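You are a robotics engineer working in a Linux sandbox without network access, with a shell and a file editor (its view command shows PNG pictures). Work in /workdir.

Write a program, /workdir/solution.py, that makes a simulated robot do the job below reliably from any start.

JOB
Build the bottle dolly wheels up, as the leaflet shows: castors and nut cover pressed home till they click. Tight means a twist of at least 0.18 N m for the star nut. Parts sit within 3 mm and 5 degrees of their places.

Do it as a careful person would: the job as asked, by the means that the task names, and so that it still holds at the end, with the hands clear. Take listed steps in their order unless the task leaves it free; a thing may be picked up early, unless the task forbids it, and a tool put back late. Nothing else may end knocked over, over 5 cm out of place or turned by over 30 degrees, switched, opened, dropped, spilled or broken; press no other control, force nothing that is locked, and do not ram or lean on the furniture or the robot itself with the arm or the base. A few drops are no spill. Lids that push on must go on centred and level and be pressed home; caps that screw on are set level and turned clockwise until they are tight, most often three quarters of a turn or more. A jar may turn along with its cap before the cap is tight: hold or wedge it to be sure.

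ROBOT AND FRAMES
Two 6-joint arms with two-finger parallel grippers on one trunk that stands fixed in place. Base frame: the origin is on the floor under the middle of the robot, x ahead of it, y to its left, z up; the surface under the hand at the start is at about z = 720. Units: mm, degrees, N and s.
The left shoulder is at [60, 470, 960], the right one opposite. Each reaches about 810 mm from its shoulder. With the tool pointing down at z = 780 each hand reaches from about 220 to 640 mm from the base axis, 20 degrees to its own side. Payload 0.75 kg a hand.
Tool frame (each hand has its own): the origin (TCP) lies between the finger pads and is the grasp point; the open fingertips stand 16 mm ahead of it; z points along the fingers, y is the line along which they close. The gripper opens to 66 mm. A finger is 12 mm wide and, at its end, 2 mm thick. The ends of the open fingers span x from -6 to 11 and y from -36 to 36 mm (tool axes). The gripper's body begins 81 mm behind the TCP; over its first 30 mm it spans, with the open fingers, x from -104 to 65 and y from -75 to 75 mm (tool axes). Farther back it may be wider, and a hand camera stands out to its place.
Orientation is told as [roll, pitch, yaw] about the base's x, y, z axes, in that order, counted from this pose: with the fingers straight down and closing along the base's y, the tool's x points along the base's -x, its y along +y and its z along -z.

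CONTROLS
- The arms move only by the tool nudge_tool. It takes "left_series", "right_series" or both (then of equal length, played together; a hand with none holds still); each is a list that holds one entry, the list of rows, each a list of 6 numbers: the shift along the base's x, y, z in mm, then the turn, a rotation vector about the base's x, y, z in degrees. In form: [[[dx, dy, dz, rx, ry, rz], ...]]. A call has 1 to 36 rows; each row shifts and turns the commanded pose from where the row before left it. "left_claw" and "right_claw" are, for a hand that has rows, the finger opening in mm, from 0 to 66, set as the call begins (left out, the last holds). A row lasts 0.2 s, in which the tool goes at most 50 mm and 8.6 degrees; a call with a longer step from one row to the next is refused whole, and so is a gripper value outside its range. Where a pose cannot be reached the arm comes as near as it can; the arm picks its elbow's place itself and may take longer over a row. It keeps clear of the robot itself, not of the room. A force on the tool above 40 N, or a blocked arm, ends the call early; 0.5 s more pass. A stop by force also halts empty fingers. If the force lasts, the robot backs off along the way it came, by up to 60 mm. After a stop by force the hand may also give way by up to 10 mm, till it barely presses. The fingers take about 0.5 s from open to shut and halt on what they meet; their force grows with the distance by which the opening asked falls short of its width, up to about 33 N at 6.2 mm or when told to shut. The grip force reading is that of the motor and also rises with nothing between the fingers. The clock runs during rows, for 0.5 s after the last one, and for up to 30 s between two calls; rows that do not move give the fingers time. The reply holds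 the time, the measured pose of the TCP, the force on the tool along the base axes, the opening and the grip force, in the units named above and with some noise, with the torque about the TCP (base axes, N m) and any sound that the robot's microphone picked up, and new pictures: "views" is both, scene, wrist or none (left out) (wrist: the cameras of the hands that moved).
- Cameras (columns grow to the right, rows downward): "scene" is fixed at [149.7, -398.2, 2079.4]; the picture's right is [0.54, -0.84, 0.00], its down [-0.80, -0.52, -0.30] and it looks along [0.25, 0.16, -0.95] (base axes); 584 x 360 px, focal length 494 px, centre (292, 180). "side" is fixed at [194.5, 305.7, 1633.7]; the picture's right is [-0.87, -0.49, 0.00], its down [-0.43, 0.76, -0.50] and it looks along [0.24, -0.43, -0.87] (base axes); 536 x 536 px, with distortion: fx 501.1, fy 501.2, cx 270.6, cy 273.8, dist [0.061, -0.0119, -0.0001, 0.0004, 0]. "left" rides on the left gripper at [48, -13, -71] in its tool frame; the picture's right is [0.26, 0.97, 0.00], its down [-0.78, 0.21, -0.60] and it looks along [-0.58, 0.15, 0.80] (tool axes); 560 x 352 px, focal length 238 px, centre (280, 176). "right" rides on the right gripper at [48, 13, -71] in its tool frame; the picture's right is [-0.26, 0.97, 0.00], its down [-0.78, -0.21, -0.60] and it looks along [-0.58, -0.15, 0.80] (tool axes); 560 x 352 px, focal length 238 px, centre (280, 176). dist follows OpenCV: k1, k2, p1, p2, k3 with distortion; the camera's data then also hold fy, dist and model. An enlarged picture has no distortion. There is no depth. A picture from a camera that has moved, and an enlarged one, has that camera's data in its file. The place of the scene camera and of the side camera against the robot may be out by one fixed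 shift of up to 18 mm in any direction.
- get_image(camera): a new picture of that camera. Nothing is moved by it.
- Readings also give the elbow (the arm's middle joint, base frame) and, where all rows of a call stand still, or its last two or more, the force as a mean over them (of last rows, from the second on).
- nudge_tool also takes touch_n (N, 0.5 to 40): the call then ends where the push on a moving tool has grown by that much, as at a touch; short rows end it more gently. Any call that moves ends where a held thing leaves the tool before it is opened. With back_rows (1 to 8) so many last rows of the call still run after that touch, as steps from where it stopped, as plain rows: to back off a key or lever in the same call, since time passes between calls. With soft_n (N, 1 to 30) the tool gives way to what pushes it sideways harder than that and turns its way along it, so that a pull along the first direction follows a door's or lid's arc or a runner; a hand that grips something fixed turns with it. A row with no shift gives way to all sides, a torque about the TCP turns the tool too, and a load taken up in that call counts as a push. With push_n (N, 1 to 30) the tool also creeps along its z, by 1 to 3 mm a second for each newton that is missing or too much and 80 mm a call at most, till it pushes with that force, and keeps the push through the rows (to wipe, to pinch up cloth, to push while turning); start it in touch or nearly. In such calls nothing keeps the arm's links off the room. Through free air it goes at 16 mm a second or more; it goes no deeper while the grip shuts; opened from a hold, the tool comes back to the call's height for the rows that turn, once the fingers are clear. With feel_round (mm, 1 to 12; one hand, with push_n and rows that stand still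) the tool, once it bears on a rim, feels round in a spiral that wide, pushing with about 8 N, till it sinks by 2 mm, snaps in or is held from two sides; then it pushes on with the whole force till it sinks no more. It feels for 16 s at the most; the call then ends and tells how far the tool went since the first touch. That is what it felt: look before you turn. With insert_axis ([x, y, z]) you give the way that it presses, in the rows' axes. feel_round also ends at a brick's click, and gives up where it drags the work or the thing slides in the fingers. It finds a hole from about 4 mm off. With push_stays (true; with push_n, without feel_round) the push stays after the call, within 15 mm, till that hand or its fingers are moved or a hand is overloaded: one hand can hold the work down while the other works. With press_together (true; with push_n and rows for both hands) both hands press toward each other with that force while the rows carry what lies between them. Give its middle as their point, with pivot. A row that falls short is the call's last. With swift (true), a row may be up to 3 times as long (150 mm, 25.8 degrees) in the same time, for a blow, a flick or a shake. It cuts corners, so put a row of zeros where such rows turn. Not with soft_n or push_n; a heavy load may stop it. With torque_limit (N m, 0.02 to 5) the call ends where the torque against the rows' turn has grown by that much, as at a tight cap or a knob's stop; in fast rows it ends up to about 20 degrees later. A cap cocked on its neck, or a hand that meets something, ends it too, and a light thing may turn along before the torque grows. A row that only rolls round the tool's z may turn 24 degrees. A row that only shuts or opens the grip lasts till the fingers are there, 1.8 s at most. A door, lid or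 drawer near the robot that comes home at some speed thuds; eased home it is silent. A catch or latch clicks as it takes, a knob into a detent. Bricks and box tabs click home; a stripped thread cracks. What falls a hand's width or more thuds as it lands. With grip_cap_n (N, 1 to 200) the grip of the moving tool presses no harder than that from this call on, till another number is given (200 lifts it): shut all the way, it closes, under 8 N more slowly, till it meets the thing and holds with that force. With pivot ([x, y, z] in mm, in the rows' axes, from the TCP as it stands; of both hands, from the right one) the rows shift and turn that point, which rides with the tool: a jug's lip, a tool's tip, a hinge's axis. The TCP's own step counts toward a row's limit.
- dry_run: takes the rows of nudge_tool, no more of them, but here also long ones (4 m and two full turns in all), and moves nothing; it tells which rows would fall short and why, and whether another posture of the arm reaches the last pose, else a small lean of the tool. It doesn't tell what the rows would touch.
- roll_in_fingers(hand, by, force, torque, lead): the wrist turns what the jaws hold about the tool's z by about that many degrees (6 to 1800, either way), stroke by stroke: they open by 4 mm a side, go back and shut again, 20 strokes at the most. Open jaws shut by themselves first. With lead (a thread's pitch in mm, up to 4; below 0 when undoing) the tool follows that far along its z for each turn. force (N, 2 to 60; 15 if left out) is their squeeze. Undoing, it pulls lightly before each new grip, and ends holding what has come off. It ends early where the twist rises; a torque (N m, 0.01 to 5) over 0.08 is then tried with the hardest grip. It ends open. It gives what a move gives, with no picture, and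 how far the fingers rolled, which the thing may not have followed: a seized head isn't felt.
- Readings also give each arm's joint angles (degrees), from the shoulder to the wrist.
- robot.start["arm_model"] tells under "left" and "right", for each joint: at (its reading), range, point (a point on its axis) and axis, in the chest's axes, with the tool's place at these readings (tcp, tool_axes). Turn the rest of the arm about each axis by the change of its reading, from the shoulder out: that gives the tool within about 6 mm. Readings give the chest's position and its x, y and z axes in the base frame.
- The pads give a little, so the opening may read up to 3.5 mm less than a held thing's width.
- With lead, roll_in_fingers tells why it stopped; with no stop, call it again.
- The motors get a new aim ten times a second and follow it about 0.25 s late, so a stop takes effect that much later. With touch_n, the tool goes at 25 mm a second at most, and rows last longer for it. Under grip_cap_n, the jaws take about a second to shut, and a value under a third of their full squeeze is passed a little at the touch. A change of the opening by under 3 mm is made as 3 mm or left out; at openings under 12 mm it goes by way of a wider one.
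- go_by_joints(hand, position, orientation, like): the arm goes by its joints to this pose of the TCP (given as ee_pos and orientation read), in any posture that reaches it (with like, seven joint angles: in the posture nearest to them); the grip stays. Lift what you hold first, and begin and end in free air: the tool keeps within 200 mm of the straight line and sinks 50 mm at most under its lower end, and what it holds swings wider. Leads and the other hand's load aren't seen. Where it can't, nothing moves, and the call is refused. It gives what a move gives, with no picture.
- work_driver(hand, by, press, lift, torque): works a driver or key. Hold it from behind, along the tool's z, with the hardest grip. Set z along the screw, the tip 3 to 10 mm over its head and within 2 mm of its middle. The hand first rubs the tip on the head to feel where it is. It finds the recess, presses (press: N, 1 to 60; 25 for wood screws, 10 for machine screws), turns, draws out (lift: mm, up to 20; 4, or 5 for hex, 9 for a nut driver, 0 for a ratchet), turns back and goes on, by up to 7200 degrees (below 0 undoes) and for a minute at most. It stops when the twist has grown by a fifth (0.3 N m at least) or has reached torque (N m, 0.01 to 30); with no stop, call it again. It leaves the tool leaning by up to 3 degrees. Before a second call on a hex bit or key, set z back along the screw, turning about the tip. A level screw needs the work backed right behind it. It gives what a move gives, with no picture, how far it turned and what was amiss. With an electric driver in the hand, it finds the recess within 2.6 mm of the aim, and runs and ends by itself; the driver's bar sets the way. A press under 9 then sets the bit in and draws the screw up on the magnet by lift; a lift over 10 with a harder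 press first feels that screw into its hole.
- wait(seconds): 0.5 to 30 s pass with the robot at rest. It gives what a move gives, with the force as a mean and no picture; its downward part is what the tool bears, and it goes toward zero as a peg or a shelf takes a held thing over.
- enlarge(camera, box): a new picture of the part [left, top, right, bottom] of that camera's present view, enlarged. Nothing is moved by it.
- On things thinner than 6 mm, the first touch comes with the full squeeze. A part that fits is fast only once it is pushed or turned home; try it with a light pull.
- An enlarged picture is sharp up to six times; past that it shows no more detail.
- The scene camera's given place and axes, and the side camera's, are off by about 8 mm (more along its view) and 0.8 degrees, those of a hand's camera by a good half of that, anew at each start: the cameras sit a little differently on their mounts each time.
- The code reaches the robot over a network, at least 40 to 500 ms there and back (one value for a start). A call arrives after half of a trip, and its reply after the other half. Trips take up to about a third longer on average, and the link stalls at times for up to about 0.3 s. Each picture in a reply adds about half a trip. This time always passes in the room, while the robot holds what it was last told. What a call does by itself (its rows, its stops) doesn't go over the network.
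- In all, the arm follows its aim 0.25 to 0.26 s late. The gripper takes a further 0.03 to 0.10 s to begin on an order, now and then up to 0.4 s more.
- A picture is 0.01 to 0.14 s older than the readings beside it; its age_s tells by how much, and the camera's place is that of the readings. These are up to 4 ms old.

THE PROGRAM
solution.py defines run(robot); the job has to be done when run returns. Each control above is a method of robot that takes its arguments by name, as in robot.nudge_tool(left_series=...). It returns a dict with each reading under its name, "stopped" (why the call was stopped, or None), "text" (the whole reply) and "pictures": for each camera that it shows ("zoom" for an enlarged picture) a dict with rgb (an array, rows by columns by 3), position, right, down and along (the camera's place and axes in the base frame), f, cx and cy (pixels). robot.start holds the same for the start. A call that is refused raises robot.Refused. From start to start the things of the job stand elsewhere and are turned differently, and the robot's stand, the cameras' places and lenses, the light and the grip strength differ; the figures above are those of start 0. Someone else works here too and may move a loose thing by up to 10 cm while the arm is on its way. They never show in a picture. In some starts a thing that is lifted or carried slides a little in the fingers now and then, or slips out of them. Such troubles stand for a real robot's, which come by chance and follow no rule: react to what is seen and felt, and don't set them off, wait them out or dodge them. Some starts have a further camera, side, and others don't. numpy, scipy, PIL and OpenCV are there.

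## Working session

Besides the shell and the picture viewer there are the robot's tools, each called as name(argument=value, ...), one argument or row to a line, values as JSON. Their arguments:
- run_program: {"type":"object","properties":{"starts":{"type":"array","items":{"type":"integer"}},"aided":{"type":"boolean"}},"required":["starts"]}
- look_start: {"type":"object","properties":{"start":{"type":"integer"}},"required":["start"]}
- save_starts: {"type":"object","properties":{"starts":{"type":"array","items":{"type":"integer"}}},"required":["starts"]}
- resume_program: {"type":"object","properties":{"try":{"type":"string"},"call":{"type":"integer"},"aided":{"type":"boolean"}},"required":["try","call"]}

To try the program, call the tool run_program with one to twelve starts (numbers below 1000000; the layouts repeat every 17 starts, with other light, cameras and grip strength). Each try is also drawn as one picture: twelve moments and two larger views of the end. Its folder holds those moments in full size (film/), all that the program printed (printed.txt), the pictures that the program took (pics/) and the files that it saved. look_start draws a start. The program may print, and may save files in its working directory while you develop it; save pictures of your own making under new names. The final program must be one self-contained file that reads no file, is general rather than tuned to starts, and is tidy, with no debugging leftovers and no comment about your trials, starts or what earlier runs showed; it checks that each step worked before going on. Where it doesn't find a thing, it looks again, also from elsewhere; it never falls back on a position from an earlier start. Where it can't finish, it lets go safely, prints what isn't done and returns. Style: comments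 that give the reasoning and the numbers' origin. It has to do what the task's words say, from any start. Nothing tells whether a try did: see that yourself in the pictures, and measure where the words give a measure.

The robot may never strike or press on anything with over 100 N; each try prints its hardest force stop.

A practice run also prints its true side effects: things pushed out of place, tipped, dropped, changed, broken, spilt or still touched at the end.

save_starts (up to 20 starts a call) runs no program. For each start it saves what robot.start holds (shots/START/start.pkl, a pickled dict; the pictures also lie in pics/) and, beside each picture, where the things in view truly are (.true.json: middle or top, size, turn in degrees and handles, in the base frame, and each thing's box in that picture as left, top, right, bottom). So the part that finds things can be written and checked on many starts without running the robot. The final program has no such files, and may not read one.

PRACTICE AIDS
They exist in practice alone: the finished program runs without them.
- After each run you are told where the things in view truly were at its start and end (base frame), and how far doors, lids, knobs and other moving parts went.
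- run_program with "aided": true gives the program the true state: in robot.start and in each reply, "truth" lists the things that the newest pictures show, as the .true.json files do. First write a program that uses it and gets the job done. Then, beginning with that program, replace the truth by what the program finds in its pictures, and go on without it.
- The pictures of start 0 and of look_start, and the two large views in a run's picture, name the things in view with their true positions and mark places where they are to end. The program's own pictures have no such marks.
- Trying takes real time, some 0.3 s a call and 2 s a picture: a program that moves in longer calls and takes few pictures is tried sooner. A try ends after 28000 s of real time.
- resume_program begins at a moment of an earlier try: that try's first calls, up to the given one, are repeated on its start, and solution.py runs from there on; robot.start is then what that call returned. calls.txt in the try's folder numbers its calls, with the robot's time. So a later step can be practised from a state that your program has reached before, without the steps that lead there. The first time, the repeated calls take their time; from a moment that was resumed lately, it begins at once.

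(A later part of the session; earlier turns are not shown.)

```bash
cd /workdir; cat src/i_handle.py
```

```text
# ---------------------------------------------------------------------------------------------
# Picking up and putting down.
# ---------------------------------------------------------------------------------------------

class Grips:
    """Ways to hold a part: the tool's poses in the part's frame and what each costs, with the
    part's width between the fingers and their opening on the way there. Flat faces can only slide
    and turn between the pads."""

    def __init__(self, girth, opening, choices, flat=False):
        self.girth, self.opening, self.flat = girth, opening, flat
        self.tools, self.costs = (np.array(column) for column in zip(*choices))

    def bite(self):
        """The space that the fingertips sweep as they close."""
        return Shape([(box((-6, 6), (-self.opening / 2, self.opening / 2), (8, 16)), 'dark')], spacing=1.0)

    def only(self, choices):
        return Grips(self.girth, self.opening, choices, self.flat)


def backed(tool, distance):
    return tool @ pose([0, 0, -distance])


def from_above(point, turn, lean=0, roll=0):
    """With lean below 0 the fingers point away from the camera's side."""
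    return pose(point, rz(turn) @ ry(lean) @ rx(roll) @ DOWN_AXES)


def by_the_middle(heights, turns, leans, rolls=(0,)):
    """Grips with the fingertips, which stand 16 mm ahead of the tool's point, at the first of these
    heights or, for want of room, at a later one."""
    return [(backed(from_above((0, 0, height + 5 + abs(lean) / 14), turn, lean, roll), 11),
             (lean / 15) ** 2 + (roll / 6) ** 2 + 1.5 * k)
            for k, height in enumerate(heights) for turn in turns for lean in leans for roll in rolls]


BY_STUD = Grips(13, 40, by_the_middle((30,), range(0, 360, 15), range(-40, 41, 8)))
BY_BOSS = Grips(37.4, 56, by_the_middle((6,), range(0, 360, 15), range(-30, 31, 6)))
BY_FLANGE = Grips(45, 60, by_the_middle((2, 5, 7.5), range(0, 360, 12), range(-48, 49, 6), (0, -8, 8)))
UPRIGHT = Grips(45, 62, by_the_middle((1,), range(0, 360, 5), (0,)))
BY_RIM = Grips(28, 42, by_the_middle((2, 4.5), range(0, 360, 15), range(-36, 37, 6)))
BY_SIDES = Grips(30, 44, [(from_above((x, 0, 23), 180, lean), (lean / 20) ** 2 + (x + 5) / 30)
                          for x in (-5, 7, 20) for lean in range(-30, 11, 5)], flat=True)
BY_WAIST = Grips(30, 44, [(from_above((0, 0, 23), turn, lean), (lean / 20) ** 2)
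                          for turn in (0, 180) for lean in range(-30, 31, 10)])
# Leaning across an arm holds it by its edges, which will do for carrying it.
ANYHOW = Grips(30, 48, [(from_above((x, 0, 23 + 0.3 * abs(roll)), turn, lean, roll),
                         (lean / 25) ** 2 + (roll / 10) ** 2 + abs(x) / 25)
                        for x in (-25, 0, 25) for turn in (0, 180) for lean in range(-40, 41, 10)
                        for roll in range(-36, 37, 6)])
# The wheel is on the far side from the camera, which would else see nothing of the fork.
BY_EARS = Grips(27.8, 48, [(from_above((4, 0, 43), 0, lean), (lean / 15) ** 2) for lean in range(-25, 26, 5)],
                flat=True)
# The gripper leans away from the wheel, if at all, to leave room there for the other hand.
BY_STEM = Grips(11, 28, [(pose((0, 0, 5), rz(around) @ ry(90)) @ backed(from_above((0, 0, 0), turn, side * lean), short),
                          (lean / 20) ** 2 + (short - 5) / 5)
                         for around in range(0, 360, 10) for turn, side in ((0, 1), (180, -1))
                         for lean in (0, 15, 30) for short in (5, 9, 12)])
# These only do for carrying a fallen castor: on the ears, on the fork's edges and across the wheel.
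ROUGH = [Grips(27.8, 40, [(pose(point, ry(around)) @ backed(from_above((0, 0, 0), turn), short), (short - 5) / 6)
                          for point in ((3, 0, 36), AXLE) for around in range(-135, 136, 15)
                          for turn in (0, 180) for short in (5, 11)]),
         Grips(25.8, 38, [(pose((0.8, 0, 25), rx(side * 90) @ ry(around)) @ backed(from_above((0, 0, 0), turn, lean), short),
                           (short - 10) / 5 + (around / 20) ** 2)
                          for side in (1, -1) for around in (-20, 0, 20) for turn in (90, 270)
                          for lean in range(-45, 46, 15) for short in (10, 16, 22)]),
         Grips(40, 51, [(pose(AXLE, rx(side * 90)) @ backed(from_above((0, 0, 0), turn + aside, lean, roll), short),
                         1 + (short - 10) / 4 + (roll / 15) ** 2 + (aside / 60) ** 2)
                        for side in (1, -1) for turn in (90, 270) for aside in range(-60, 61, 15)
                        for lean in range(-45, 46, 15) for roll in (-12, 0, 12) for short in (10, 14)])]
# For pressing with the fingertips, which stand TIP_GAP over the part: on the cover's top, and astride
# the wheel so that it cannot roll away.
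TIP_GAP = 5.0
ON_TOP = {COVER: Grips(14, 14, [(from_above((0, 0, 26 + TIP_GAP), turn), 0) for turn in range(0, 360, 15)]),
          CASTOR: Grips(18, 18, [(from_above((AXLE[0], 0, 86 + TIP_GAP), turn), 0) for turn in (90, 270)])}


class Handler(Surveyor):
    def clear_at(self, hand, tool, openings, ignore=(), extra=()):
        """The room for the gripper at a pose and on its way in."""
        obstacles = self.obstacles(hand, ignore) + list(extra)
        return min(self.gap(hand.fingers(backed(tool, back), opening) + hand.body(hand.joints(backed(tool, back))),
                            obstacles, 6) for back, opening in itertools.product((0, 15, 35), openings))

    def choose(self, hand, thing, grips, targets=None):
        """The best of these grips on a thing with which it can be taken to one of the targets
        (poses for the thing), as (cost, tool in the thing's frame); None if there is none."""
        tools = thing.pose @ grips.tools
        costs = (grips.costs + hand.strain(tools) + hand.strain(backed(tools, 55))
                 + 0.1 * travel_time(hand.joints(tools), hand.q) + (angle_between(tools[:, :3, 2], -UP) / 45) ** 4)
        # A quick test against the table and the robot's deck spares most of the full ones.
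        body = np.vstack([place(at, thinned(shape.skin, 150)) for shape, at in hand.fingers(pose(), grips.opening) + [(PALM, pose())]])
        points = body @ np.swapaxes(tools[:, :3, :3], 1, 2) + tools[:, None, :3, 3]
        inside = [((points > solid.min(0)) & (points < solid.max(0))).all(2) for solid in ROBOT_DECK.corners]
        costs[np.any(inside + [points[..., 2] < TABLE], (0, 2))] = np.inf
        for failed in thing.failed:
            costs += 3 * np.exp(-np.sum((grips.tools - failed) ** 2 * [4, 4, 4, 0.01], (1, 2)))
        if targets is not None:
            ends = np.array(targets)[None] @ grips.tools[:, None]
            later = (hand.strain(ends) + hand.strain(shifted(ends, 50 * UP))
                     + 0.1 * travel_time(hand.joints(ends), hand.joints(tools)[:, None]))
            costs = costs + later.min(1)
        obstacles, best = self.obstacles(hand), None
        trays = [(tray.shape, tray.pose) for tray in self.all(TRAY) + self.all(RACK)]
        for k in cheapest(costs, 400):
            if best and costs[k] > best[0]:
                break
            # A tray's thin rim must not get between the fingers, which would take the tray along.
            room = self.gap([(grips.bite, tools[k])], trays, 4)
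            if room <= 1 or self.gap(hand.fingers(tools[k], grips.opening) + [(PALM, tools[k])], obstacles, 2) <= 1:
                continue
            room = min(room, self.clear_at(hand, tools[k], [grips.opening]),
                       self.clear_at(hand, tools[k], [grips.girth], [thing]))
            cost = costs[k] + (4 - min(room, 4)) ** 2 / 3
            if room > 1 and (best is None or cost < best[0]) and (targets is None or any(
                    self.clear_at(hand, ends[k, j], [grips.girth + 12], [thing]) > 1 for j in cheapest(later[k], 6))):
                best = cost, grips.tools[k]
        return best

    def usable(self, hand, thing, grips):
        """Those of the grips that a hand can take on a thing as it lies, if any, with their costs there."""
        choices = [self.choose(hand, thing, grips.only([one])) for one in zip(grips.tools, grips.costs)]
        choices = [choice for choice in choices if choice]
        return grips.only([(tool, cost - min(c for c, _ in choices)) for cost, tool in choices]) if choices else grips

    def reach_for(self, hand, thing, grips, grip):
        """Brings the open fingers round a thing, after a last look at it from just before."""
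        skin = place(inv(grip), thing.shape.skin)
        mouth = max(20 - skin[(np.abs(skin[:, :2]) < [14, 40]).all(1), 2].min(), 3)
        self.go(hand, hand.joints(backed(thing.pose @ grip, max(55, mouth + 10))), 2, grips.opening)
        before = thing.pose
        if not self.locate(hand, thing):
            raise Lost(thing)
        if np.linalg.norm(offset(thing.pose, before, grip[:3, 3]) / [8, 8, 8, 8, 8, 8]) > 1:
            raise Setback(f'the {thing.kind.name} was not where it had been')
        tool, hand.clicked = thing.pose @ grip, False
        hand.check(hand.shift(hand.line_up(tool, tool[:3, 2], mouth, within=1.0)))
        miss = tool[:3, 3] - hand.tool[:3, 3]
        if np.linalg.norm(miss) > 6:
            hand.shift(-tool[:3, 2] * mouth)
            raise Setback(f'the fingers did not get round the {thing.kind.name}')
        if miss @ tool[:3, 2] > 1:
            hand.check(hand.shift(tool[:3, 2] * (miss @ tool[:3, 2])))

    def close_on(self, hand, thing, grips, grip):
        hold = inv(hand.tool) @ thing.pose
        hand.grip(0)
        if not -5 < hand.width - grips.girth < 6:
            hand.grip(grips.opening)
            hand.shift(-hand.tool[:3, 2] * 40)
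            raise Setback(f'the fingers did not get hold of the {thing.kind.name}')
        hand.load, hand.girth, hand.grips, hand.meant = thing, hand.width, grips, grip
        hand.hold = hand.squared(hold)

    def measure_hold(self, hand):
        """Finds how the load sits in the fingers, which shift it as they close and may let it slide.
        As it must be there, a lower bar will do: the dark parts show few edges from so near, and
        glare may hide the colour."""
        thing, picture, flat = hand.load, hand.picture(hand.load.surround(6)), hand.grips.flat
        hold = hand.squared(hand.hold) if flat else hand.hold
        doubt = np.kron(np.eye(2), hand.tool[:3, :3]) * ((4, 0.7, 4, 1, 5, 0.8) if flat else (3, 3, 3, 4, 4, 4))
        slips = np.vstack([np.eye(6), -np.eye(6)])[::2] * [7, 7, 7, 12, 12, 12]
        best, spread = Sighting(thing.pose), doubt @ doubt.T
        for steps in ([np.zeros(6)], slips):
            guesses, capture = [hand.tool @ moved(hold, step, inv(hold)[:3, 3]) for step in steps], 4
            if hand.grips is BY_EARS:
                guesses, capture = [castor_from_behind(picture, guesses, spread)], 0
            best = max(best, self.examine(picture, thing.shape, guesses, spread, thing, capture),
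                       key=lambda sighting: sighting.score - 0.02 * (sighting is not best))
            if best.edges > 0.66:
                break
        found = best.edges + max(best.colour, 0.5) / 4 > 0.68
        if found:
            thing.pose, hand.hold = best.pose, inv(hand.tool) @ best.pose
        return found

    def grasp(self, hand, things, grips, targets=None):
        """Looks at whichever of the things is the easiest to take to one of the targets, and shuts
        the fingers on it."""
        for thing in things[:1] if len(things) == 1 else self.by_ease(hand, things, grips, targets):
            if not self.inspect(hand, thing):
                raise Lost(thing)
            choice = self.choose(hand, thing, grips, targets)
            if choice:
                thing.source = thing.pose
                thing.failed.append(choice[1])
                self.reach_for(hand, thing, grips, choice[1])
                self.close_on(hand, thing, grips, choice[1])
                thing.failed.clear()
                return
        raise NoGrip(f'the {hand.side} hand finds no grip on the {things[0].kind.name}')

    def by_ease(self, hand, things, grips, targets):
        choices = [(self.choose(hand, thing, grips, targets), thing) for thing in things]
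        return [thing for _, thing in sorted((c for c in choices if c[0]), key=lambda c: c[0][0] - 9 * c[1].stray)]

    def lift(self, hand, height=40):
        """Lifts the load straight up, and then if need be out from under the robot's deck."""
        start = hand.tool
        ends = [hand.joints(shifted(start, (ahead, 0, height))) for ahead in (0, 20, 40)]
        deck = [self.gap([(hand.load.shape, hand.tool_at(q) @ hand.hold)], [(ROBOT_DECK, pose())], 12) for q in ends]
        hand.follow(hand.straight(shifted(start, min(height, 24) * UP), 8) + [ends[np.argmax(deck)]], pace=10, rest=1)
        self.measure_hold(hand)

    def let_go(self, hand, back=45):
        before = hand.tool
        hand.relax()
        if hand.load in self.things and np.linalg.norm((hand.tool - before)[:3, 3]) > 10:
            raise Setback(f'the {hand.load.kind.name} has come off its support')
        opening, hand.load = hand.girth + 16, None
        hand.grip(opening)
        hand.follow(hand.straight(backed(hand.tool, back), 10), pace=15, rest=1)

    def meeting(self, giver, taker, grips):
        """Where the giver should hold its load, and by which of the grips the taker should get it
        there. Both hands point down as far as they can, and keep low in case it falls."""
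        turns = Rotation.random(4000, random_state=0).as_matrix()
        easy = np.argsort(grips.costs)[:3]
        pointing = np.array([inv(giver.hold)[:3, 2], grips.tools[easy[0], :3, 2]])
        turns = turns[((turns @ pointing.T)[:, 2] < -0.35).all(1)]
        places = box(range(270, 480, 50), range(-160, 161, 40), range(810, 980, 40))
        poses = pose(places[:, None], turns).reshape(-1, 4, 4)
        tools = poses @ inv(giver.hold)
        costs = giver.strain(tools) + giver.strain(backed(tools, 45)) + (poses[:, 2, 3] - TABLE) / 120
        poses, tools, costs = (column[np.isfinite(costs)] for column in (poses, tools, costs))
        takes = poses[:, None] @ grips.tools[easy]
        costs = costs[:, None] + grips.costs[easy] + taker.strain(takes) + taker.strain(backed(takes, 70))
        for k, j in zip(*np.unravel_index(cheapest(costs, 200), costs.shape)):
            q, after = giver.joints(tools[k]), giver.body(giver.joints(tools[k])) + giver.fingers(tools[k])
            if (self.room(giver, q) >= ROOM and self.room(taker, taker.joints(takes[k, j]), grips.opening) >= ROOM
                    and self.clear_at(taker, takes[k, j], [grips.opening, grips.girth], [giver.load], after) > 2):
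                return q, grips.tools[easy[j]]
        raise Setback('the hands cannot meet')

    def hand_over(self, giver, grips, target):
        """Passes the load to the other hand, by one of the grips with which that gets to the target."""
        taker, thing, ends = self.other(giver), giver.load, target @ grips.tools
        later = 2 * (taker.strain(ends) + taker.strain(shifted(ends, 50 * UP)))
        self.park(taker)
        posture, grip = self.meeting(giver, taker, grips.only(zip(grips.tools, grips.costs + later)))
        self.go(giver, posture, 2)
        # The arms may disagree by some mm up here, so the taker goes by its own looks.
        self.go(taker, taker.joints(backed(thing.pose @ grip, 75)), 2, grips.opening)
        if not self.locate(taker, thing):
            giver.grip(0)
            giver.check(True)
            raise Setback(f'the {thing.kind.name} is not to be seen in the {giver.side} hand')
        self.reach_for(taker, thing, grips, grip)
        self.close_on(taker, thing, grips, grip)
        giver.load = None
        self.let_go(giver)
        self.park(giver)

    def put_down(self, hand, targets):
        """Sets the load on the table or a tray, at the handiest of the targets."""
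        thing, tools = hand.load, np.reshape(targets, (-1, 4, 4)) @ inv(hand.hold)
        costs = hand.strain(tools) + hand.strain(shifted(tools, 40 * UP)) + 0.1 * travel_time(hand.joints(tools), hand.q)
        best = next((k for k in cheapest(costs, 40) if self.clear_at(hand, tools[k], [hand.girth + 12]) > -2), None)
        if best is None:
            raise Setback(f'there is no room to put down the {thing.kind.name}')
        self.go(hand, hand.joints(shifted(tools[best], 30 * UP)))
        hand.check(hand.shift(hand.line_up(shifted(tools[best], -3 * UP), -UP, 9, within=2.0), pace=3))
        self.let_go(hand)
        thing.pose = pose([*thing.pose[:2, 3], targets[best][2, 3]], targets[best][:3, :3])

    def drag(self, hand, thing, grips):
        """With the fingertips on its top, draws a thing out of a corner to where it can be gripped."""
        start, tips, options = thing.pose, ON_TOP[thing.kind], []
        for step in prism(circle(18, step=30)[1:], 0, 0)[:12]:
            thing.pose = shifted(start, step)
            options += [(choice[0], tuple(step)) for choice in [self.choose(hand, thing, grips)] if choice]
        thing.pose = start
        choice = self.choose(hand, thing, tips)
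        if not options or not choice:
            raise NoGrip(f'the {thing.kind.name} cannot be got at')
        self.reach_for(hand, thing, tips, choice[1])
        hand.shift(-TIP_GAP * UP, pace=2.5)
        tool, step = hand.tool, np.array(min(options)[1])
        hand.check(hand.press([shifted(tool, share * step) for share in (0, 0.5, 1)], 6, pace=3))
        thing.pose = shifted(thing.pose, (hand.tool - tool)[:3, 3] * [1, 1, 0])
        hand.relax()
        hand.follow(hand.straight(backed(hand.tool, 40), 10), pace=15, rest=1)

    def move(self, hand, things, grips, targets):
        """Takes one of the things, or the one already held, to one of the targets."""
        if not hand.load:
            self.park(self.other(hand))
            self.grasp(hand, things, grips, targets)
            self.lift(hand)
        self.put_down(hand, targets)
```

```bash
cd /workdir; cat src/j_dolly.py
```

```text
# ---------------------------------------------------------------------------------------------
# The dolly as far as it is built: where it stands, and bringing parts to their seats on it.
# ---------------------------------------------------------------------------------------------

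class Seat:
    """A place for a part: its pose on the member that bears it, and the point of the part that has
    to find the way in. That point first touches at the height mouth above its place; it is known
    to be in when it is lower than entered and less than slack aside. A part that is held far from
    that point tips when it is held up, and so seems lower by give mm for each newton."""

    def __init__(self, kind, bearer, at, mouth, entered, slack=4.0, point=(0, 0, 0), give=0.0):
        self.kind, self.bearer, self.at, self.point = kind, bearer, at, np.array(point)
        self.mouth, self.entered, self.slack, self.give = mouth, entered, slack, give
        self.part = None


class Builder(Handler):
    def __init__(self, robot):
        super().__init__(robot)
        self.hub = Thing(HUB, pose())
        self.members = [self.hub]  # with poses in the dolly's frame

    @property
    def dolly(self):
        return next(thing for thing in self.things if thing.kind.name in ('hub', 'dolly'))

    def mounted(self, kind):
        return [member for member in self.members if member.kind is kind]

    def target(self, seat, like=None):
        """A seat's pose; for a part that may be turned anyhow, with the turn of like."""
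        where = self.dolly.pose @ seat.bearer.pose @ seat.at
        return where if like is None or seat.kind.repeats == 1 else nearest_turn(where, like, 0)

    def rebuild(self):
        dolly = self.dolly
        dolly.kind = assembly([(member.kind, member.pose) for member in self.members])
        dolly.shape = dolly.kind.shape

    def misfit(self, thing, seat):
        """The shift and turn by which a part is off a seat."""
        return offset(thing.pose, self.target(seat, thing.pose), seat.point)

    def engaged(self, thing, seat, push=0.0):
        off = self.misfit(thing, seat)
        return (np.linalg.norm(off[:2]) < seat.slack and -4 < off[2] < seat.entered - seat.give * push
                and np.linalg.norm(off[3:5]) < 15)

    def seated(self, thing, seat):
        """The task allows 3 mm and 5 degrees."""
        off = offset(thing.pose, self.target(seat, thing.pose), thing.shape.centre)
        return np.linalg.norm(off[:2]) < 3 and abs(off[2]) < 3 and np.linalg.norm(off[3:]) < 4.5

    def track(self, hand, seat):
        """Refits the dolly in a picture of a seat's surroundings, and then by itself the member
        that bears the seat, as each has some play. Returns the dolly's sighting. The end of one
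        arm is enough to follow a dolly that has stayed put, but not one that has turned."""
        dolly, reach = self.dolly, 50 + seat.kind.shape.radius
        picture = hand.picture(place(self.target(seat), seat.point) + box((-reach, reach), (-reach, reach), (0,)))
        picture = picture.behind(self.in_the_way(picture, dolly.centre, dolly.shape.radius, dolly))
        level = dolly.at_rest
        whole = fit(picture, dolly.shape, dolly.pose, (3, 3, 1, 0.1, 0.1, 0.4), level, 2.5)
        # Pressing may have shifted it by some mm, and screwing turned it.
        steps = [(*shift, 0, 0, 0, 0) for radius in (4, 9) for shift in circle(radius, step=180 / radius + 15)[1:]]
        steps += [(0, 0, 0, 0, 0, turn) for turn in (-4, 4, -9, 9, -15, 15)]
        for step in steps:
            if whole.weakest > 0.6 or whole.seen < GLIMPSE / 2:
                break
            spread = (6, 6, 1, 0.1, 0.1, 1.5 + abs(step[5]))
            sighting = fit(picture, dolly.shape, moved(dolly.pose, np.array(step), np.zeros(3)), spread, level, 3.5)
            whole = max(whole, sighting, key=lambda s: s.score * (s.seen > whole.seen / 2))
        if convincing(whole, GLIMPSE):
            dolly.pose = whole.pose
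            self.refit(picture, seat.bearer)
        return whole

    def sight(self, hand, seat):
        """Brings the dolly's pose up to date, however far it has moved within the picture."""
        return (convincing(self.track(hand, seat), GLIMPSE)
                or self.locate(hand, self.dolly) and convincing(self.track(hand, seat), GLIMPSE))

    def refit(self, picture, member):
        frame = self.dolly.pose
        view = picture.behind([(m.shape, frame @ m.pose) for m in self.members if m is not member])
        sighting = fit(view, member.shape, frame @ member.pose, (1.5, 1.5, 0.02, 0.02, 0.02, 1), capture=2.5)
        if convincing(sighting):
            member.pose = inv(frame) @ sighting.pose

    def best_spot(self):
        """Where to build: the right hand must reach the middle upright, to press and turn there;
        the dolly must be free to turn; and the nearer to the left hand the better. Other people's
        things may lie beyond the place where the hub was found."""
        spots = box(np.arange(250, 620, 5), np.arange(-220, 150, 5), (TABLE,))
        # The table's edge is not seen, but it is no farther off than the trays' near corners.
        edge = min(place(t.pose, t.shape.hull)[:, 0].min() for t in self.all(TRAY) + self.all(RACK))
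        room = np.min([cKDTree(place(t.pose, t.shape.skin)[:, :2]).query(spots[:, :2])[0]
                       for t in self.things if t not in (self.dolly, self.left.load, self.right.load)], 0) - DOLLY_RADIUS
        right, left = (np.linalg.norm((spots - SHOULDERS[side])[:, :2], axis=1) for side in ('right', 'left'))
        front = max(edge - 10, 235) + ARM_RADIUS + SOCKET_X
        shortfalls = [22 - room, right - 555, front - spots[:, 0], spots[:, 0] - max(self.first_x, front) - 15]
        return spots[np.argmin(left + sum(np.maximum(s, 0) ** 2 for s in shortfalls) / 4)]

    def slide(self, hand, goal, rise=-2):
        """With the fingers on the dolly, slides and turns it on the table. As a rule they bear down
        a little, so as not to lift an arm off its peg."""
        dolly = self.dolly
        start, grip = dolly.pose, inv(dolly.pose) @ hand.tool
        change = offset(goal, start, np.zeros(3)) * [1, 1, 0, 0, 0, 1]
        count = int(max(np.linalg.norm(change[:3]) / 10, abs(change[5]) / 5)) + 1
        hand.follow([hand.joints(shifted(moved(start, change * k / count, np.zeros(3)), rise * UP) @ grip)
                     for k in range(1, count + 1)], pace=12, rest=1)
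        dolly.pose = moved(start, offset(hand.tool @ inv(grip), start, np.zeros(3)) * [1, 1, 0, 0, 0, 1], np.zeros(3))

    def vantages(self, hand, seat, tool):
        """Postures near a tool pose from which the camera sees a seat past the load."""
        bearer = self.dolly.pose @ seat.bearer.pose
        marks = place(bearer, thinned(seat.bearer.shape.points, 150))
        weights = 1 / (30 + np.linalg.norm(marks - place(self.target(seat), seat.point), axis=1))
        options = []
        for radius, angle, height in itertools.product((35, 60, 85, 115), range(0, 360, 30), (0, 30, 60)):
            there = shifted(tool, rz(angle) @ [radius, 0, height])
            if np.isfinite(hand.strain(there)):
                view = View(hand.lens, there @ hand.mount, hand.fingers(there) + [(hand.load.shape, there @ hand.hold)])
                seen = np.average(view.shows(marks), weights=weights)
                options.append(((radius + height) / 600 - seen + 0.2 * hand.strain(there), hand.joints(there)))
        return (q for _, q in sorted(options, key=lambda option: option[0]) if self.room(hand, q) > 8)

    def take_aim(self, hand, seat, target):
        """Looks at the seat from beside it, and at the load."""
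        over = shifted(target, (seat.mouth + 30) * UP) @ inv(hand.hold)
        for q in itertools.islice(self.vantages(hand, seat, over), 0, 9, 4):
            self.go(hand, q, 2)
            held = self.measure_hold(hand)
            if self.sight(hand, seat) and held:
                return
        raise Lost(self.dolly) if held else Setback(f'the {seat.kind.name} is not to be seen in the fingers')

    def hover(self, hand, seat, target, aside):
        """Brings the load 4 mm over its seat's mouth, and aside of it by so much outward from the
        shoulder and to the left. Looks from there correct the aim. Returns the step down to the mouth."""
        outward = unit((target[:3, 3] - SHOULDERS[hand.side]) * [1, 1, 0])
        bias = aside[0] * outward + aside[1] * np.cross(UP, outward)
        for _ in range(3):
            mouth = shifted(self.target(seat, target), seat.mouth * UP + bias) @ inv(hand.hold)
            if np.linalg.norm(mouth[:3, 3] - hand.tool[:3, 3]) > 30:
                self.go(hand, hand.joints(shifted(mouth, 25 * UP)))
            step = hand.line_up(mouth, -UP, 4, place(hand.hold, seat.point))
            self.measure_hold(hand)
            sighting = self.track(hand, seat)
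            if sighting.seen > 0.14 and not convincing(sighting, GLIMPSE):
                self.lift(hand, 25)
                raise Lost(self.dolly)
            off = self.misfit(hand.load, seat)[:3] - bias
            if np.linalg.norm(off[:2] - outward[:2] * (off @ outward) / 2) < 0.8:
                break
        return unit(step) * max(off[2] - seat.mouth, 0)

    def enter(self, hand, seat, target, aside):
        """Lowers the load a little way into its seat, and returns whether it went in. The load may
        tip in the fingers instead, so a look has to tell how far it has got."""
        for step in (self.hover(hand, seat, target, aside) - (seat.mouth - seat.entered + 3) * UP, -3 * UP):
            hand.check(hand.shift(step, pace=2.5))
            if hand.clicked:
                return True
            if self.misfit(hand.load, seat)[2] > seat.entered + 1.8:
                break
            self.measure_hold(hand)
            self.track(hand, seat)
            if self.engaged(hand.load, seat, max(hand.force[2] - 2.5, 0)):  # friction reads as 2.5 N
                return True
        self.lift(hand, 12)
        return False

    def insert(self, hand, seat, target, short=0.5):
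        """Gets the load into the mouth of its seat. A hand that is held up slides away from its
        shoulder as its aim sinks on; so it starts a little short."""
        if self.engaged(hand.load, seat):
            return
        for attempt, aside in enumerate(((0, 0), (0, 0), (1.5, 0), (-1.5, 0), (0, 1.2), (0, -1.2), (3, 0), (-3, 0))):
            if attempt % 4 == 0:
                self.take_aim(hand, seat, target)
            if self.enter(hand, seat, target, np.subtract(aside, (short, 0))):
                return
        raise Setback(f'the {seat.kind.name} would not go onto its seat')

    def lower(self, hand, seat):
        hand.check(hand.shift(-UP * (self.misfit(hand.load, seat)[2] + 2), pace=4))

    def bear_on(self, hand, seat, grip):
        """With the tool at this pose in its frame, presses a part down ever harder till it clicks,
        or till the fingers have slid past it. About three quarters of the push arrive."""
        start = hand.tool @ inv(grip)
        for push in range(16, 53, 6):
            part = hand.tool @ inv(grip)
            target = self.target(seat, part)
            height = offset(part, target, seat.point)[2]
            if hand.clicked or height < -3 or not hand.press([shifted(target, height * UP) @ grip], push):
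                break
        # A push is never quite upright, and the dolly slides along with it.
        self.dolly.pose = shifted(self.dolly.pose, (hand.tool @ inv(grip) - start)[:3, 3] * [1, 1, 0])

    def count_in(self, thing, seat, where):
        seat.part = Thing(thing.kind, inv(self.dolly.pose) @ where)
        self.things.remove(thing)
        self.members.append(seat.part)
        self.rebuild()

    def confirm(self, hand, thing, seat):
        """Checks by a look that a part that was let go sits on its seat, and counts it in."""
        thing.pose = self.target(seat, thing.pose)
        for fresh_view in (False, True):
            if fresh_view:
                self.view(hand, thing.centre, 110, hand.q)
            if self.locate(hand, thing) and self.sight(hand, seat) and self.seated(thing, seat):
                where = self.target(seat, thing.pose)
                play = offset(thing.pose, where, seat.point) * [0.5, 0.5, 0, 0, 0, 1]
                return self.count_in(thing, seat, moved(where, play, seat.point))
        raise Lost(thing)
```

```bash
cd /workdir; cat src/e_hand.py src/f_bench.py
```

```text
# ---------------------------------------------------------------------------------------------
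# The arms. Link lengths and joint ranges are those of robot.start["arm_model"].
# ---------------------------------------------------------------------------------------------

SHOULDERS = {'left': np.array([60.0, 470.0, 960.0]), 'right': np.array([60.0, -470.0, 960.0])}
LENSES = {'left': np.array([48.1, -12.7, -71.0]), 'right': np.array([48.1, 12.7, -71.0])}  # in the tool's frame
UPPER_ARM, FOREARM_LENGTH, HAND_LENGTH = np.array([60.0, 0.0, 300.0]), 300.0, 199.7
# The ranges less a margin, which also keeps the elbow and the wrist from standing straight.
LOWEST, HIGHEST = np.array([-120, -45, 26, -150, 14, -171]), np.array([120, 67, 150, 150, 120, 171])
# How far each joint trails its aim because of friction, as measured in free air.
PLAY = np.array([0.22, 0.6, 0.45, 0.14, 0.12, 0.3])
STIFFNESS = np.array([60, 265, 227, 10, 37, 10])  # N m per radian


class Setback(Exception):
    """A step did not work; it may be worth another attempt."""


class NoGrip(Setback):
    """A hand cannot get at a thing as it lies."""


class Lost(Setback):
    """A thing has left the fingers, or is not to be seen near its last place."""

    def __init__(self, thing):
        super().__init__(f'lost track of the {thing.kind.name}')
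        self.thing = thing


def forearm(side, q):
    """The forearm's pose, with its origin at the wrist."""
    upper = rz(q[..., 0]) @ ry(q[..., 1])
    lower = upper @ ry(q[..., 2])
    return pose(SHOULDERS[side] + upper @ UPPER_ARM + lower[..., 2] * FOREARM_LENGTH, lower)


def forward(side, q):
    wrist = pose(axes=rz(q[..., 3]) @ ry(q[..., 4]) @ rz(q[..., 5]))
    return forearm(side, q) @ wrist @ pose([0, 0, HAND_LENGTH])


def inverse(side, t):
    """The joint angles, elbow up and wrist bent down, for tool poses. Where a pose is too far,
    the elbow comes out straight, which is outside its range."""
    w = t[..., :3, 3] - t[..., :3, 2] * HAND_LENGTH - SHOULDERS[side]
    upper, kink = np.linalg.norm(UPPER_ARM), np.arctan2(UPPER_ARM[0], UPPER_ARM[2])
    cosine = (np.sum(w * w, -1) - upper ** 2 - FOREARM_LENGTH ** 2) / (2 * upper * FOREARM_LENGTH)
    bend = np.arccos(np.clip(cosine, -1, 1))
    pitch = (np.arctan2(np.hypot(w[..., 0], w[..., 1]), w[..., 2])
             - np.arctan2(FOREARM_LENGTH * np.sin(bend), upper + FOREARM_LENGTH * np.cos(bend)))
    a, b, c = heading(w), np.degrees(pitch - kink), np.degrees(bend + kink)
    m = np.swapaxes(rz(a) @ ry(b + c), -1, -2) @ t[..., :3, :3]
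    return np.stack([a, b, c, heading(m[..., 2]), np.degrees(np.arccos(np.clip(m[..., 2, 2], -1, 1))),
                     heading(m[..., 2, :] * [-1, 1, 1])], -1)


def sag(q):
    """How far its own weight bends the shoulder and the elbow, as measured in free air."""
    upper, lower = np.sin(np.radians([q[1] + 11, q[1] + q[2]]))
    return np.array([0, 0.9 * upper + 0.42 * lower, 0.47 * lower, 0, 0, 0])


def bend(side, q, force):
    """How far beyond a posture the joints must aim for the tool to push with a force there."""
    levers = (forward(side, q + 0.01 * np.eye(6)) - forward(side, q))[:, :3, 3] / np.radians(0.01)
    return np.degrees(levers @ force / 1000 / STIFFNESS)


def strain(q):
    """A cost for postures near the ends of the joints' ranges; infinite beyond them."""
    room = np.minimum(q - LOWEST, HIGHEST - q) / [10, 8, 16, 30, 20, 12]
    return np.where((room > 0).all(-1), np.sum(np.clip(1 - room, 0, 1) ** 2, -1), np.inf)


class Hand:
    """One arm. q is what its joints read; the true angles are q + offsets, and base is a
    shift that makes it agree with the other arm. aim is the posture that its motors were last
    given, from which the next rows are counted."""

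    def __init__(self, robot, side):
        self.robot, self.side = robot, side
        self.offsets, self.base, self.calibrated = np.zeros(6), np.zeros(3), False
        # The thing in the fingers, its pose in the tool's frame and its width between them; the
        # sort of grip, and the one that was meant.
        self.load, self.hold, self.girth, self.grips, self.meant = None, None, 0.0, None, None
        self.clicked = False  # whether a click was heard since it last reached for a thing
        # The readings and the camera's data tell the tool's place up to 1.2 mm apart, by a fixed bias.
        self.lens, self.bias = dict(robot.start['pictures'][side]), np.zeros(3)
        self.take(robot.start)
        self.bias = camera_pose(self.lens)[:3, 3] - place(self.tool, LENSES[side])
        self.take(robot.start)
        self.mount = self.given_mount = inv(self.tool) @ camera_pose(self.lens)
        self.aim, self.opening = self.q - sag(self.q), self.width

    def take(self, reply):
        """Takes over the readings of a reply."""
        axes = Rotation.from_euler('xyz', reply[self.side + '_orientation'], degrees=True).as_matrix()
        self.read(pose(reply[self.side + '_ee_pos'] + self.bias, axes @ DOWN_AXES))
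        self.width = reply[self.side + '_grip_width']
        self.force = np.array(reply[self.side + '_wrist_force'])
        self.moment = np.array(reply[self.side + '_moment'])
        self.stopped = reply.get('stopped')
        self.clicked |= bool(re.search('heard:.*(snap|click)', reply.get('text', '')))

    def read(self, tool):
        self.q = inverse(self.side, tool)
        if self.load:
            self.load.pose = self.tool @ self.hold

    @property
    def tool(self):
        return self.tool_at(self.q)

    def tool_at(self, q):
        return shifted(forward(self.side, q + self.offsets), self.base)

    def joints(self, tool):
        return inverse(self.side, shifted(tool, -self.base)) - self.offsets

    def strain(self, tool):
        q = self.joints(tool)
        return np.where(q[..., 2] + self.offsets[2] > 22, strain(q), np.inf)

    def play(self, aims, rest=0, opening=None, **options):
        """Sends the motors through these aims, then holds still for some rows. Returns whether
        all rows ran."""
        poses = forward(self.side, np.array([self.aim, *aims]))
        rows = [np.round(offset(b, a, np.zeros(3)), 4).tolist() for a, b in zip(poses, poses[1:])]
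        rows += [[0.0] * 6] * rest
        if opening is not None:
            self.opening = options[self.side + '_claw'] = float(np.clip(opening, 0, 66))
        for first in range(0, len(rows), 36):
            self.take(self.robot.nudge_tool(**{self.side + '_series': [rows[first:first + 36]]}, **options))
            if self.stopped:  # the robot then aims at where the hand is
                self.aim = self.q
                return False
        self.aim = np.array([self.aim, *aims])[-1]
        return True

    def in_rows(self, aims, pace):
        """These aims with as many more between them as keep the rows within pace mm, and within
        the 8.6 degrees that a row may turn."""
        rows = [self.aim]
        for aim in aims:
            last = rows[-1]
            for count in itertools.count(1):
                part = np.linspace(last, aim, count + 1)
                poses = forward(self.side, part)
                turns = Rotation.from_matrix(poses[1:, :3, :3] @ np.swapaxes(poses[:-1, :3, :3], 1, 2))
                if (np.linalg.norm(np.diff(poses[:, :3, 3], axis=0), axis=1).max() <= pace
                        and np.degrees(turns.magnitude().max()) <= min(8.4, 2 + pace / 3)):
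                    break
            rows += list(part[1:])
        return rows[1:]

    def follow(self, path, pace=45.0, rest=0, opening=None):
        """Goes through these postures in free air, aiming off by each joint's sag and play."""
        aims, last, lead = [], self.q, np.clip((self.aim + sag(self.q) - self.q) / PLAY, -1, 1)
        for q in path:
            lead = np.clip(lead + (q - last) / 0.15, -1, 1)
            aims.append(q - sag(q) + lead * PLAY)
            last = q
        self.check(self.play(self.in_rows(aims, pace), rest, opening))
        # In free air the true aim is near the reading, even where the robot could not follow a row.
        self.aim = np.clip(self.aim, *(self.q - sag(self.q) + side * (3 * PLAY + 0.5) for side in (-1, 1)))

    def check(self, completed):
        if self.load and self.width < self.girth - 6:
            thing, self.load = self.load, None
            raise Lost(thing)
        if not completed:
            raise Setback(f'the {self.side} hand was stopped: {self.stopped}')

    def straight(self, tool, step=25.0):
        """The postures along a straight line from here to a pose."""
        change = offset(tool, self.tool, np.zeros(3))
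        count = int(max(np.linalg.norm(change[:3]) / step, np.linalg.norm(change[3:]) / 7)) + 1
        return [self.joints(moved(self.tool, change * k / count, np.zeros(3))) for k in range(1, count + 1)]

    def shift(self, *steps, pace=8.0, rest=1, **options):
        """Shifts the aim without turning it. Against something, each mm gives about a newton."""
        poses, at = [], forward(self.side, self.aim)
        for step in steps:
            count = int(np.linalg.norm(step) / pace) + 1
            poses += [shifted(at, np.multiply(step, k / count)) for k in range(1, count + 1)]
            at = poses[-1]
        return self.play(inverse(self.side, np.array(poses)), rest, **options)

    def relax(self):
        """Aims at where the hand is, so that it neither pushes nor jumps when it lets go."""
        self.play(self.in_rows([self.q - sag(self.q)], 8.0), 1)

    def press(self, tools, push, pace=6.0, **options):
        """Goes through poses at which something holds the tool up, pushing down with a force.
        Aiming the tool deeper would also tilt it, as the shoulder gives more than the wrist; so
        each joint aims ahead by its own share."""
        aims = [q - sag(q) + bend(self.side, q, -push * UP) for q in self.joints(np.array(tools))]
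        return self.play(self.in_rows(aims, pace), 2, **options)

    def axes_of_approach(self, tool, way):
        """Sideways, outward from the shoulder, and way itself, bent a little if that spares
        the elbow from dragging."""
        outward = unit(forearm(self.side, self.joints(tool))[:3, 3] - SHOULDERS[self.side])
        if abs(way @ outward) < 0.1:
            way = unit(way - outward * (way @ outward))
        return np.array([unit(np.cross(outward, way)), unit(outward - way * (way @ outward)), way])

    def run_up(self, aim, axes):
        """Backs straight off and comes up to an aim. The swerve leaves the waist and the elbow free of
        tension, and the straight part takes up the shoulder's play."""
        stops = [shifted(aim, np.dot([swerve, swerve, -back], axes))
                 for back, swerve in ((22, -5), (22, -5), (16, 1.5), (12, 1.5), (8, 0), (4, 0), (0, 0))]
        here = forward(self.side, self.aim)
        clear = shifted(here, -axes[2] * np.clip(12 - axes[2] @ (aim - here)[:3, 3], 0, 12))
        aims = inverse(self.side, np.array([clear] + stops))
        self.check(self.play([*self.in_rows(aims[:2], 25.0), *aims[2:]]))

    def line_up(self, tool, way, distance, point=(0, 0, 0), within=0.5):
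        """Gets ready to move a point of the tool into this pose, along way, from a distance.
        Returns the step that then remains.

        Friction lets the hand stop some mm off, and swallows small corrections or even reverses
        them. But the same run-up gives the same miss; so the hand repeats its run-up, aiming off
        by the last miss."""
        axes = self.axes_of_approach(tool, way)
        start = shifted(tool, -axes[2] * distance)
        goal = self.joints(start)
        lead = np.clip((goal - self.joints(shifted(start, -8 * axes[2]))) / PLAY, -1, 1) * PLAY
        aim, gain = forward(self.side, goal - sag(goal) + lead), 1.0
        for attempt in range(8):
            self.run_up(aim, axes)
            miss = offset(start, self.tool, point)
            if attempt < 2 and np.linalg.norm(miss[3:]) > 0.9:  # turns go in steps of over half a degree
                aim = moved(aim, miss, point)
            elif np.all(np.abs(axes[:2] @ miss[:3]) < np.array([1, 1.8]) * within * (1 + attempt / 6)):
                break
            else:  # run-ups scatter by 0.4 mm, so later misses count for less
                aim, gain = shifted(aim, gain * miss[:3]), max(0.4, 0.6 * gain)
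        if abs(axes[2] @ miss[:3]) < 1.5:  # what was learnt here also serves the next moves
            self.aim = self.aim + 0.7 * (self.q - sag(self.q) + lead - self.aim)
        return axes[2] * (axes[2] @ offset(tool, self.tool, point)[:3])

    def grip(self, opening):
        self.play([], 1, opening)

    def squared(self, hold):
        """The pads draw a part into their middle and square it to them."""
        point = self.meant[:3, 3]
        return moved(hold, offset(inv(self.meant), hold, point) * [0, 1, 0, 1, 0, 1], point)

    def fingers(self, tool=None, opening=None):
        tool, opening = self.tool if tool is None else tool, self.width if opening is None else opening
        return [(finger, tool @ pose([0, side * opening / 2, 0])) for finger, side in zip(FINGERS, (1, -1))]

    def body(self, q):
        return [(PALM, self.tool_at(q)), (FOREARM, shifted(forearm(self.side, q + self.offsets), self.base))]

    def picture(self, points):
        """A picture from this hand's camera, enlarged about these points. Its data tell the
        present pose."""
        data = enlarged(self.robot, self.side, self.lens, self.tool @ self.mount, points)
        self.read(camera_pose(data) @ inv(self.given_mount))
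        return Picture(data, self.tool @ self.mount, self.fingers())


def enlarged(robot, name, lens, camera, points):
    """The part of a camera's view that holds these points. Enlarged pictures are free of
    distortion and stay sharp up to six times."""
    size, v = np.array(lens['rgb'].shape[1::-1], float), place(inv(camera), points)
    pixels = np.clip(v[:, :2] / np.maximum(v[:, 2:], 5) * lens['f'] + [lens['cx'], lens['cy']], 0, size)
    half = size / 2 * np.clip(np.max(np.ptp(pixels, axis=0) / size), 1 / 6, 1)
    middle = np.clip((pixels.min(0) + pixels.max(0)) / 2, half, size - half)
    reply = robot.enlarge(camera=name, box=np.r_[middle - half, middle + half].round(1).tolist())
    return dict(reply['pictures']['zoom'], white=lens.get('white'))


# ---------------------------------------------------------------------------------------------
# The bench: what is known to be where, and moving the hands among it.
# ---------------------------------------------------------------------------------------------

PARKED = {'left': np.array([40.0, -25, 115, 0, 80, 0]), 'right': np.array([-40.0, -25, 115, 0, 80, 0])}
ROOM = 20.0  # kept free in travel, where the hand lags and cuts corners


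class Thing:
    def __init__(self, kind, where):
        self.kind, self.shape, self.pose = kind, kind.shape, where
        self.source = where  # from where it was last picked up
        self.stray = False  # whether it has fallen or been moved, and may lie in the way
        self.failed = []  # grips that did not work on it

    @property
    def centre(self):
        return place(self.pose, self.shape.centre)

    @property
    def tilt(self):
        return angle_between(self.pose[:3, 2], UP)

    @property
    def at_rest(self):
        """The pose, levelled if the thing can only stand on the table."""
        if self.kind in (TRAY, RACK, HUB) or self.kind.name == 'dolly':
            return pose([*self.pose[:2, 3], TABLE], rz(heading(self.pose[:3, 0])))
        return self.pose

    def surround(self, reach):
        """Points that span the thing and this much round it."""
        corners = box((-reach, reach), (-reach, reach), (0,))
        return (place(self.pose, self.shape.hull)[:, None] + corners).reshape(-1, 3)


def cheapest(costs, count):
    """The indices of the lowest costs, without infinite ones."""
    return np.argsort(costs, None)[:min(count, np.isfinite(costs).sum())]


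def travel_time(a, b):
    """Roughly, in seconds: the wrist turns by 42 degrees a second, the big joints by 25."""
    return np.max(np.abs(a - b) / [25, 25, 30, 42, 42, 42], -1)


class Bench:
    def __init__(self, robot):
        self.robot = robot
        self.left, self.right = Hand(robot, 'left'), Hand(robot, 'right')
        self.things = []
        self.wall, self.first_x = None, None  # the leaflet's pose, and how far off the hub was found
        # Until the parts are known, the hands keep above the tallest: a castor in its block.
        self.floor = TABLE + 78

    def other(self, hand):
        return self.left if hand is self.right else self.right

    def all(self, kind):
        return [thing for thing in self.things if thing.kind is kind]

    def obstacles(self, hand, ignore=()):
        other = self.other(hand)
        fixed = [(ROBOT_DECK, pose())] + ([] if self.wall is None else [(WALL, self.wall)])
        return ([(t.shape, t.pose) for t in self.things if t is not hand.load and t not in ignore]
                + fixed + other.fingers() + other.body(other.q))

    def gap(self, parts, obstacles, limit=ROOM):
        """The least distance of these (shape, pose) pairs from the table and the obstacles."""
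        points = np.vstack([place(where, shape.skin) for shape, where in parts])
        limit = min(limit, points[:, 2].min() - self.floor)
        for shape, where in obstacles:
            if any(np.linalg.norm(place(at, part.centre) - place(where, shape.centre))
                   < part.radius + shape.radius + limit for part, at in parts):
                limit = shape.distance(place(inv(where), points), limit)
        return limit

    def room(self, hand, q, opening=None, ignore=(), loaded=True):
        tool = hand.tool_at(q)
        parts = hand.fingers(tool, opening) + hand.body(q)
        if loaded and hand.load:
            parts.append((hand.load.shape, tool @ hand.hold))
        return self.gap(parts, self.obstacles(hand, ignore))

    def passes(self, hand, stops, opening, room):
        """Whether the way through these postures has so much room, except near its tight ends."""
        path = np.vstack([np.linspace(a, b, int(travel_time(a, b) * 10) + 2)[1:] for a, b in zip(stops, stops[1:])])
        tips = hand.tool_at(path)[:, :3, 3]
        needed = np.full(len(path), room - 0.1)
        for end in (stops[0], stops[-1]):
            away = np.linalg.norm(tips - hand.tool_at(end)[:3, 3], axis=1)
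            needed = np.minimum(needed, self.room(hand, end, opening) - 2 + away * room / 100)
        return all(self.room(hand, q, opening) >= least for q, least in zip(path, needed))

    def detours(self, hand, goal):
        def raised(q, height, ahead=0):
            tool = hand.tool_at(q)
            inward = unit((SHOULDERS[hand.side] - tool[:3, 3]) * [1, 1, 0])
            ways = [shifted(tool, height * (UP + share * inward) + [ahead, 0, 0]) for share in (0, 0.3, 0.7)]
            return [hand.joints(way) for way in ways if np.isfinite(hand.strain(way))][:1]

        yield []
        for height, ahead in ((30, 0), (70, 0), (30, 40), (130, 0), (90, 70), (200, 0)):
            up, down = raised(hand.q, height, ahead), raised(goal, height, ahead)
            yield from (up, down, up + down)
        yield raised(hand.q, 100) + [PARKED[hand.side]] + raised(goal, 100)

    def go(self, hand, goal, rest=0, opening=None):
        """Takes a hand to a posture by the shortest way that is free; slowly, if it is tight."""
        widest = max(hand.width, opening or 0)
        for room, pace in ((ROOM, 45), (ROOM / 3, 15)):
            for stops in self.detours(hand, goal):
                if self.passes(hand, [hand.q, *stops, goal], widest, room):
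                    return hand.follow([*stops, goal], pace, rest, opening)
        raise Setback(f'the {hand.side} hand has no free way')

    def park(self, *hands):
        for hand in hands:
            if travel_time(hand.q, PARKED[hand.side]) > 0.2:
                self.go(hand, PARKED[hand.side])
```

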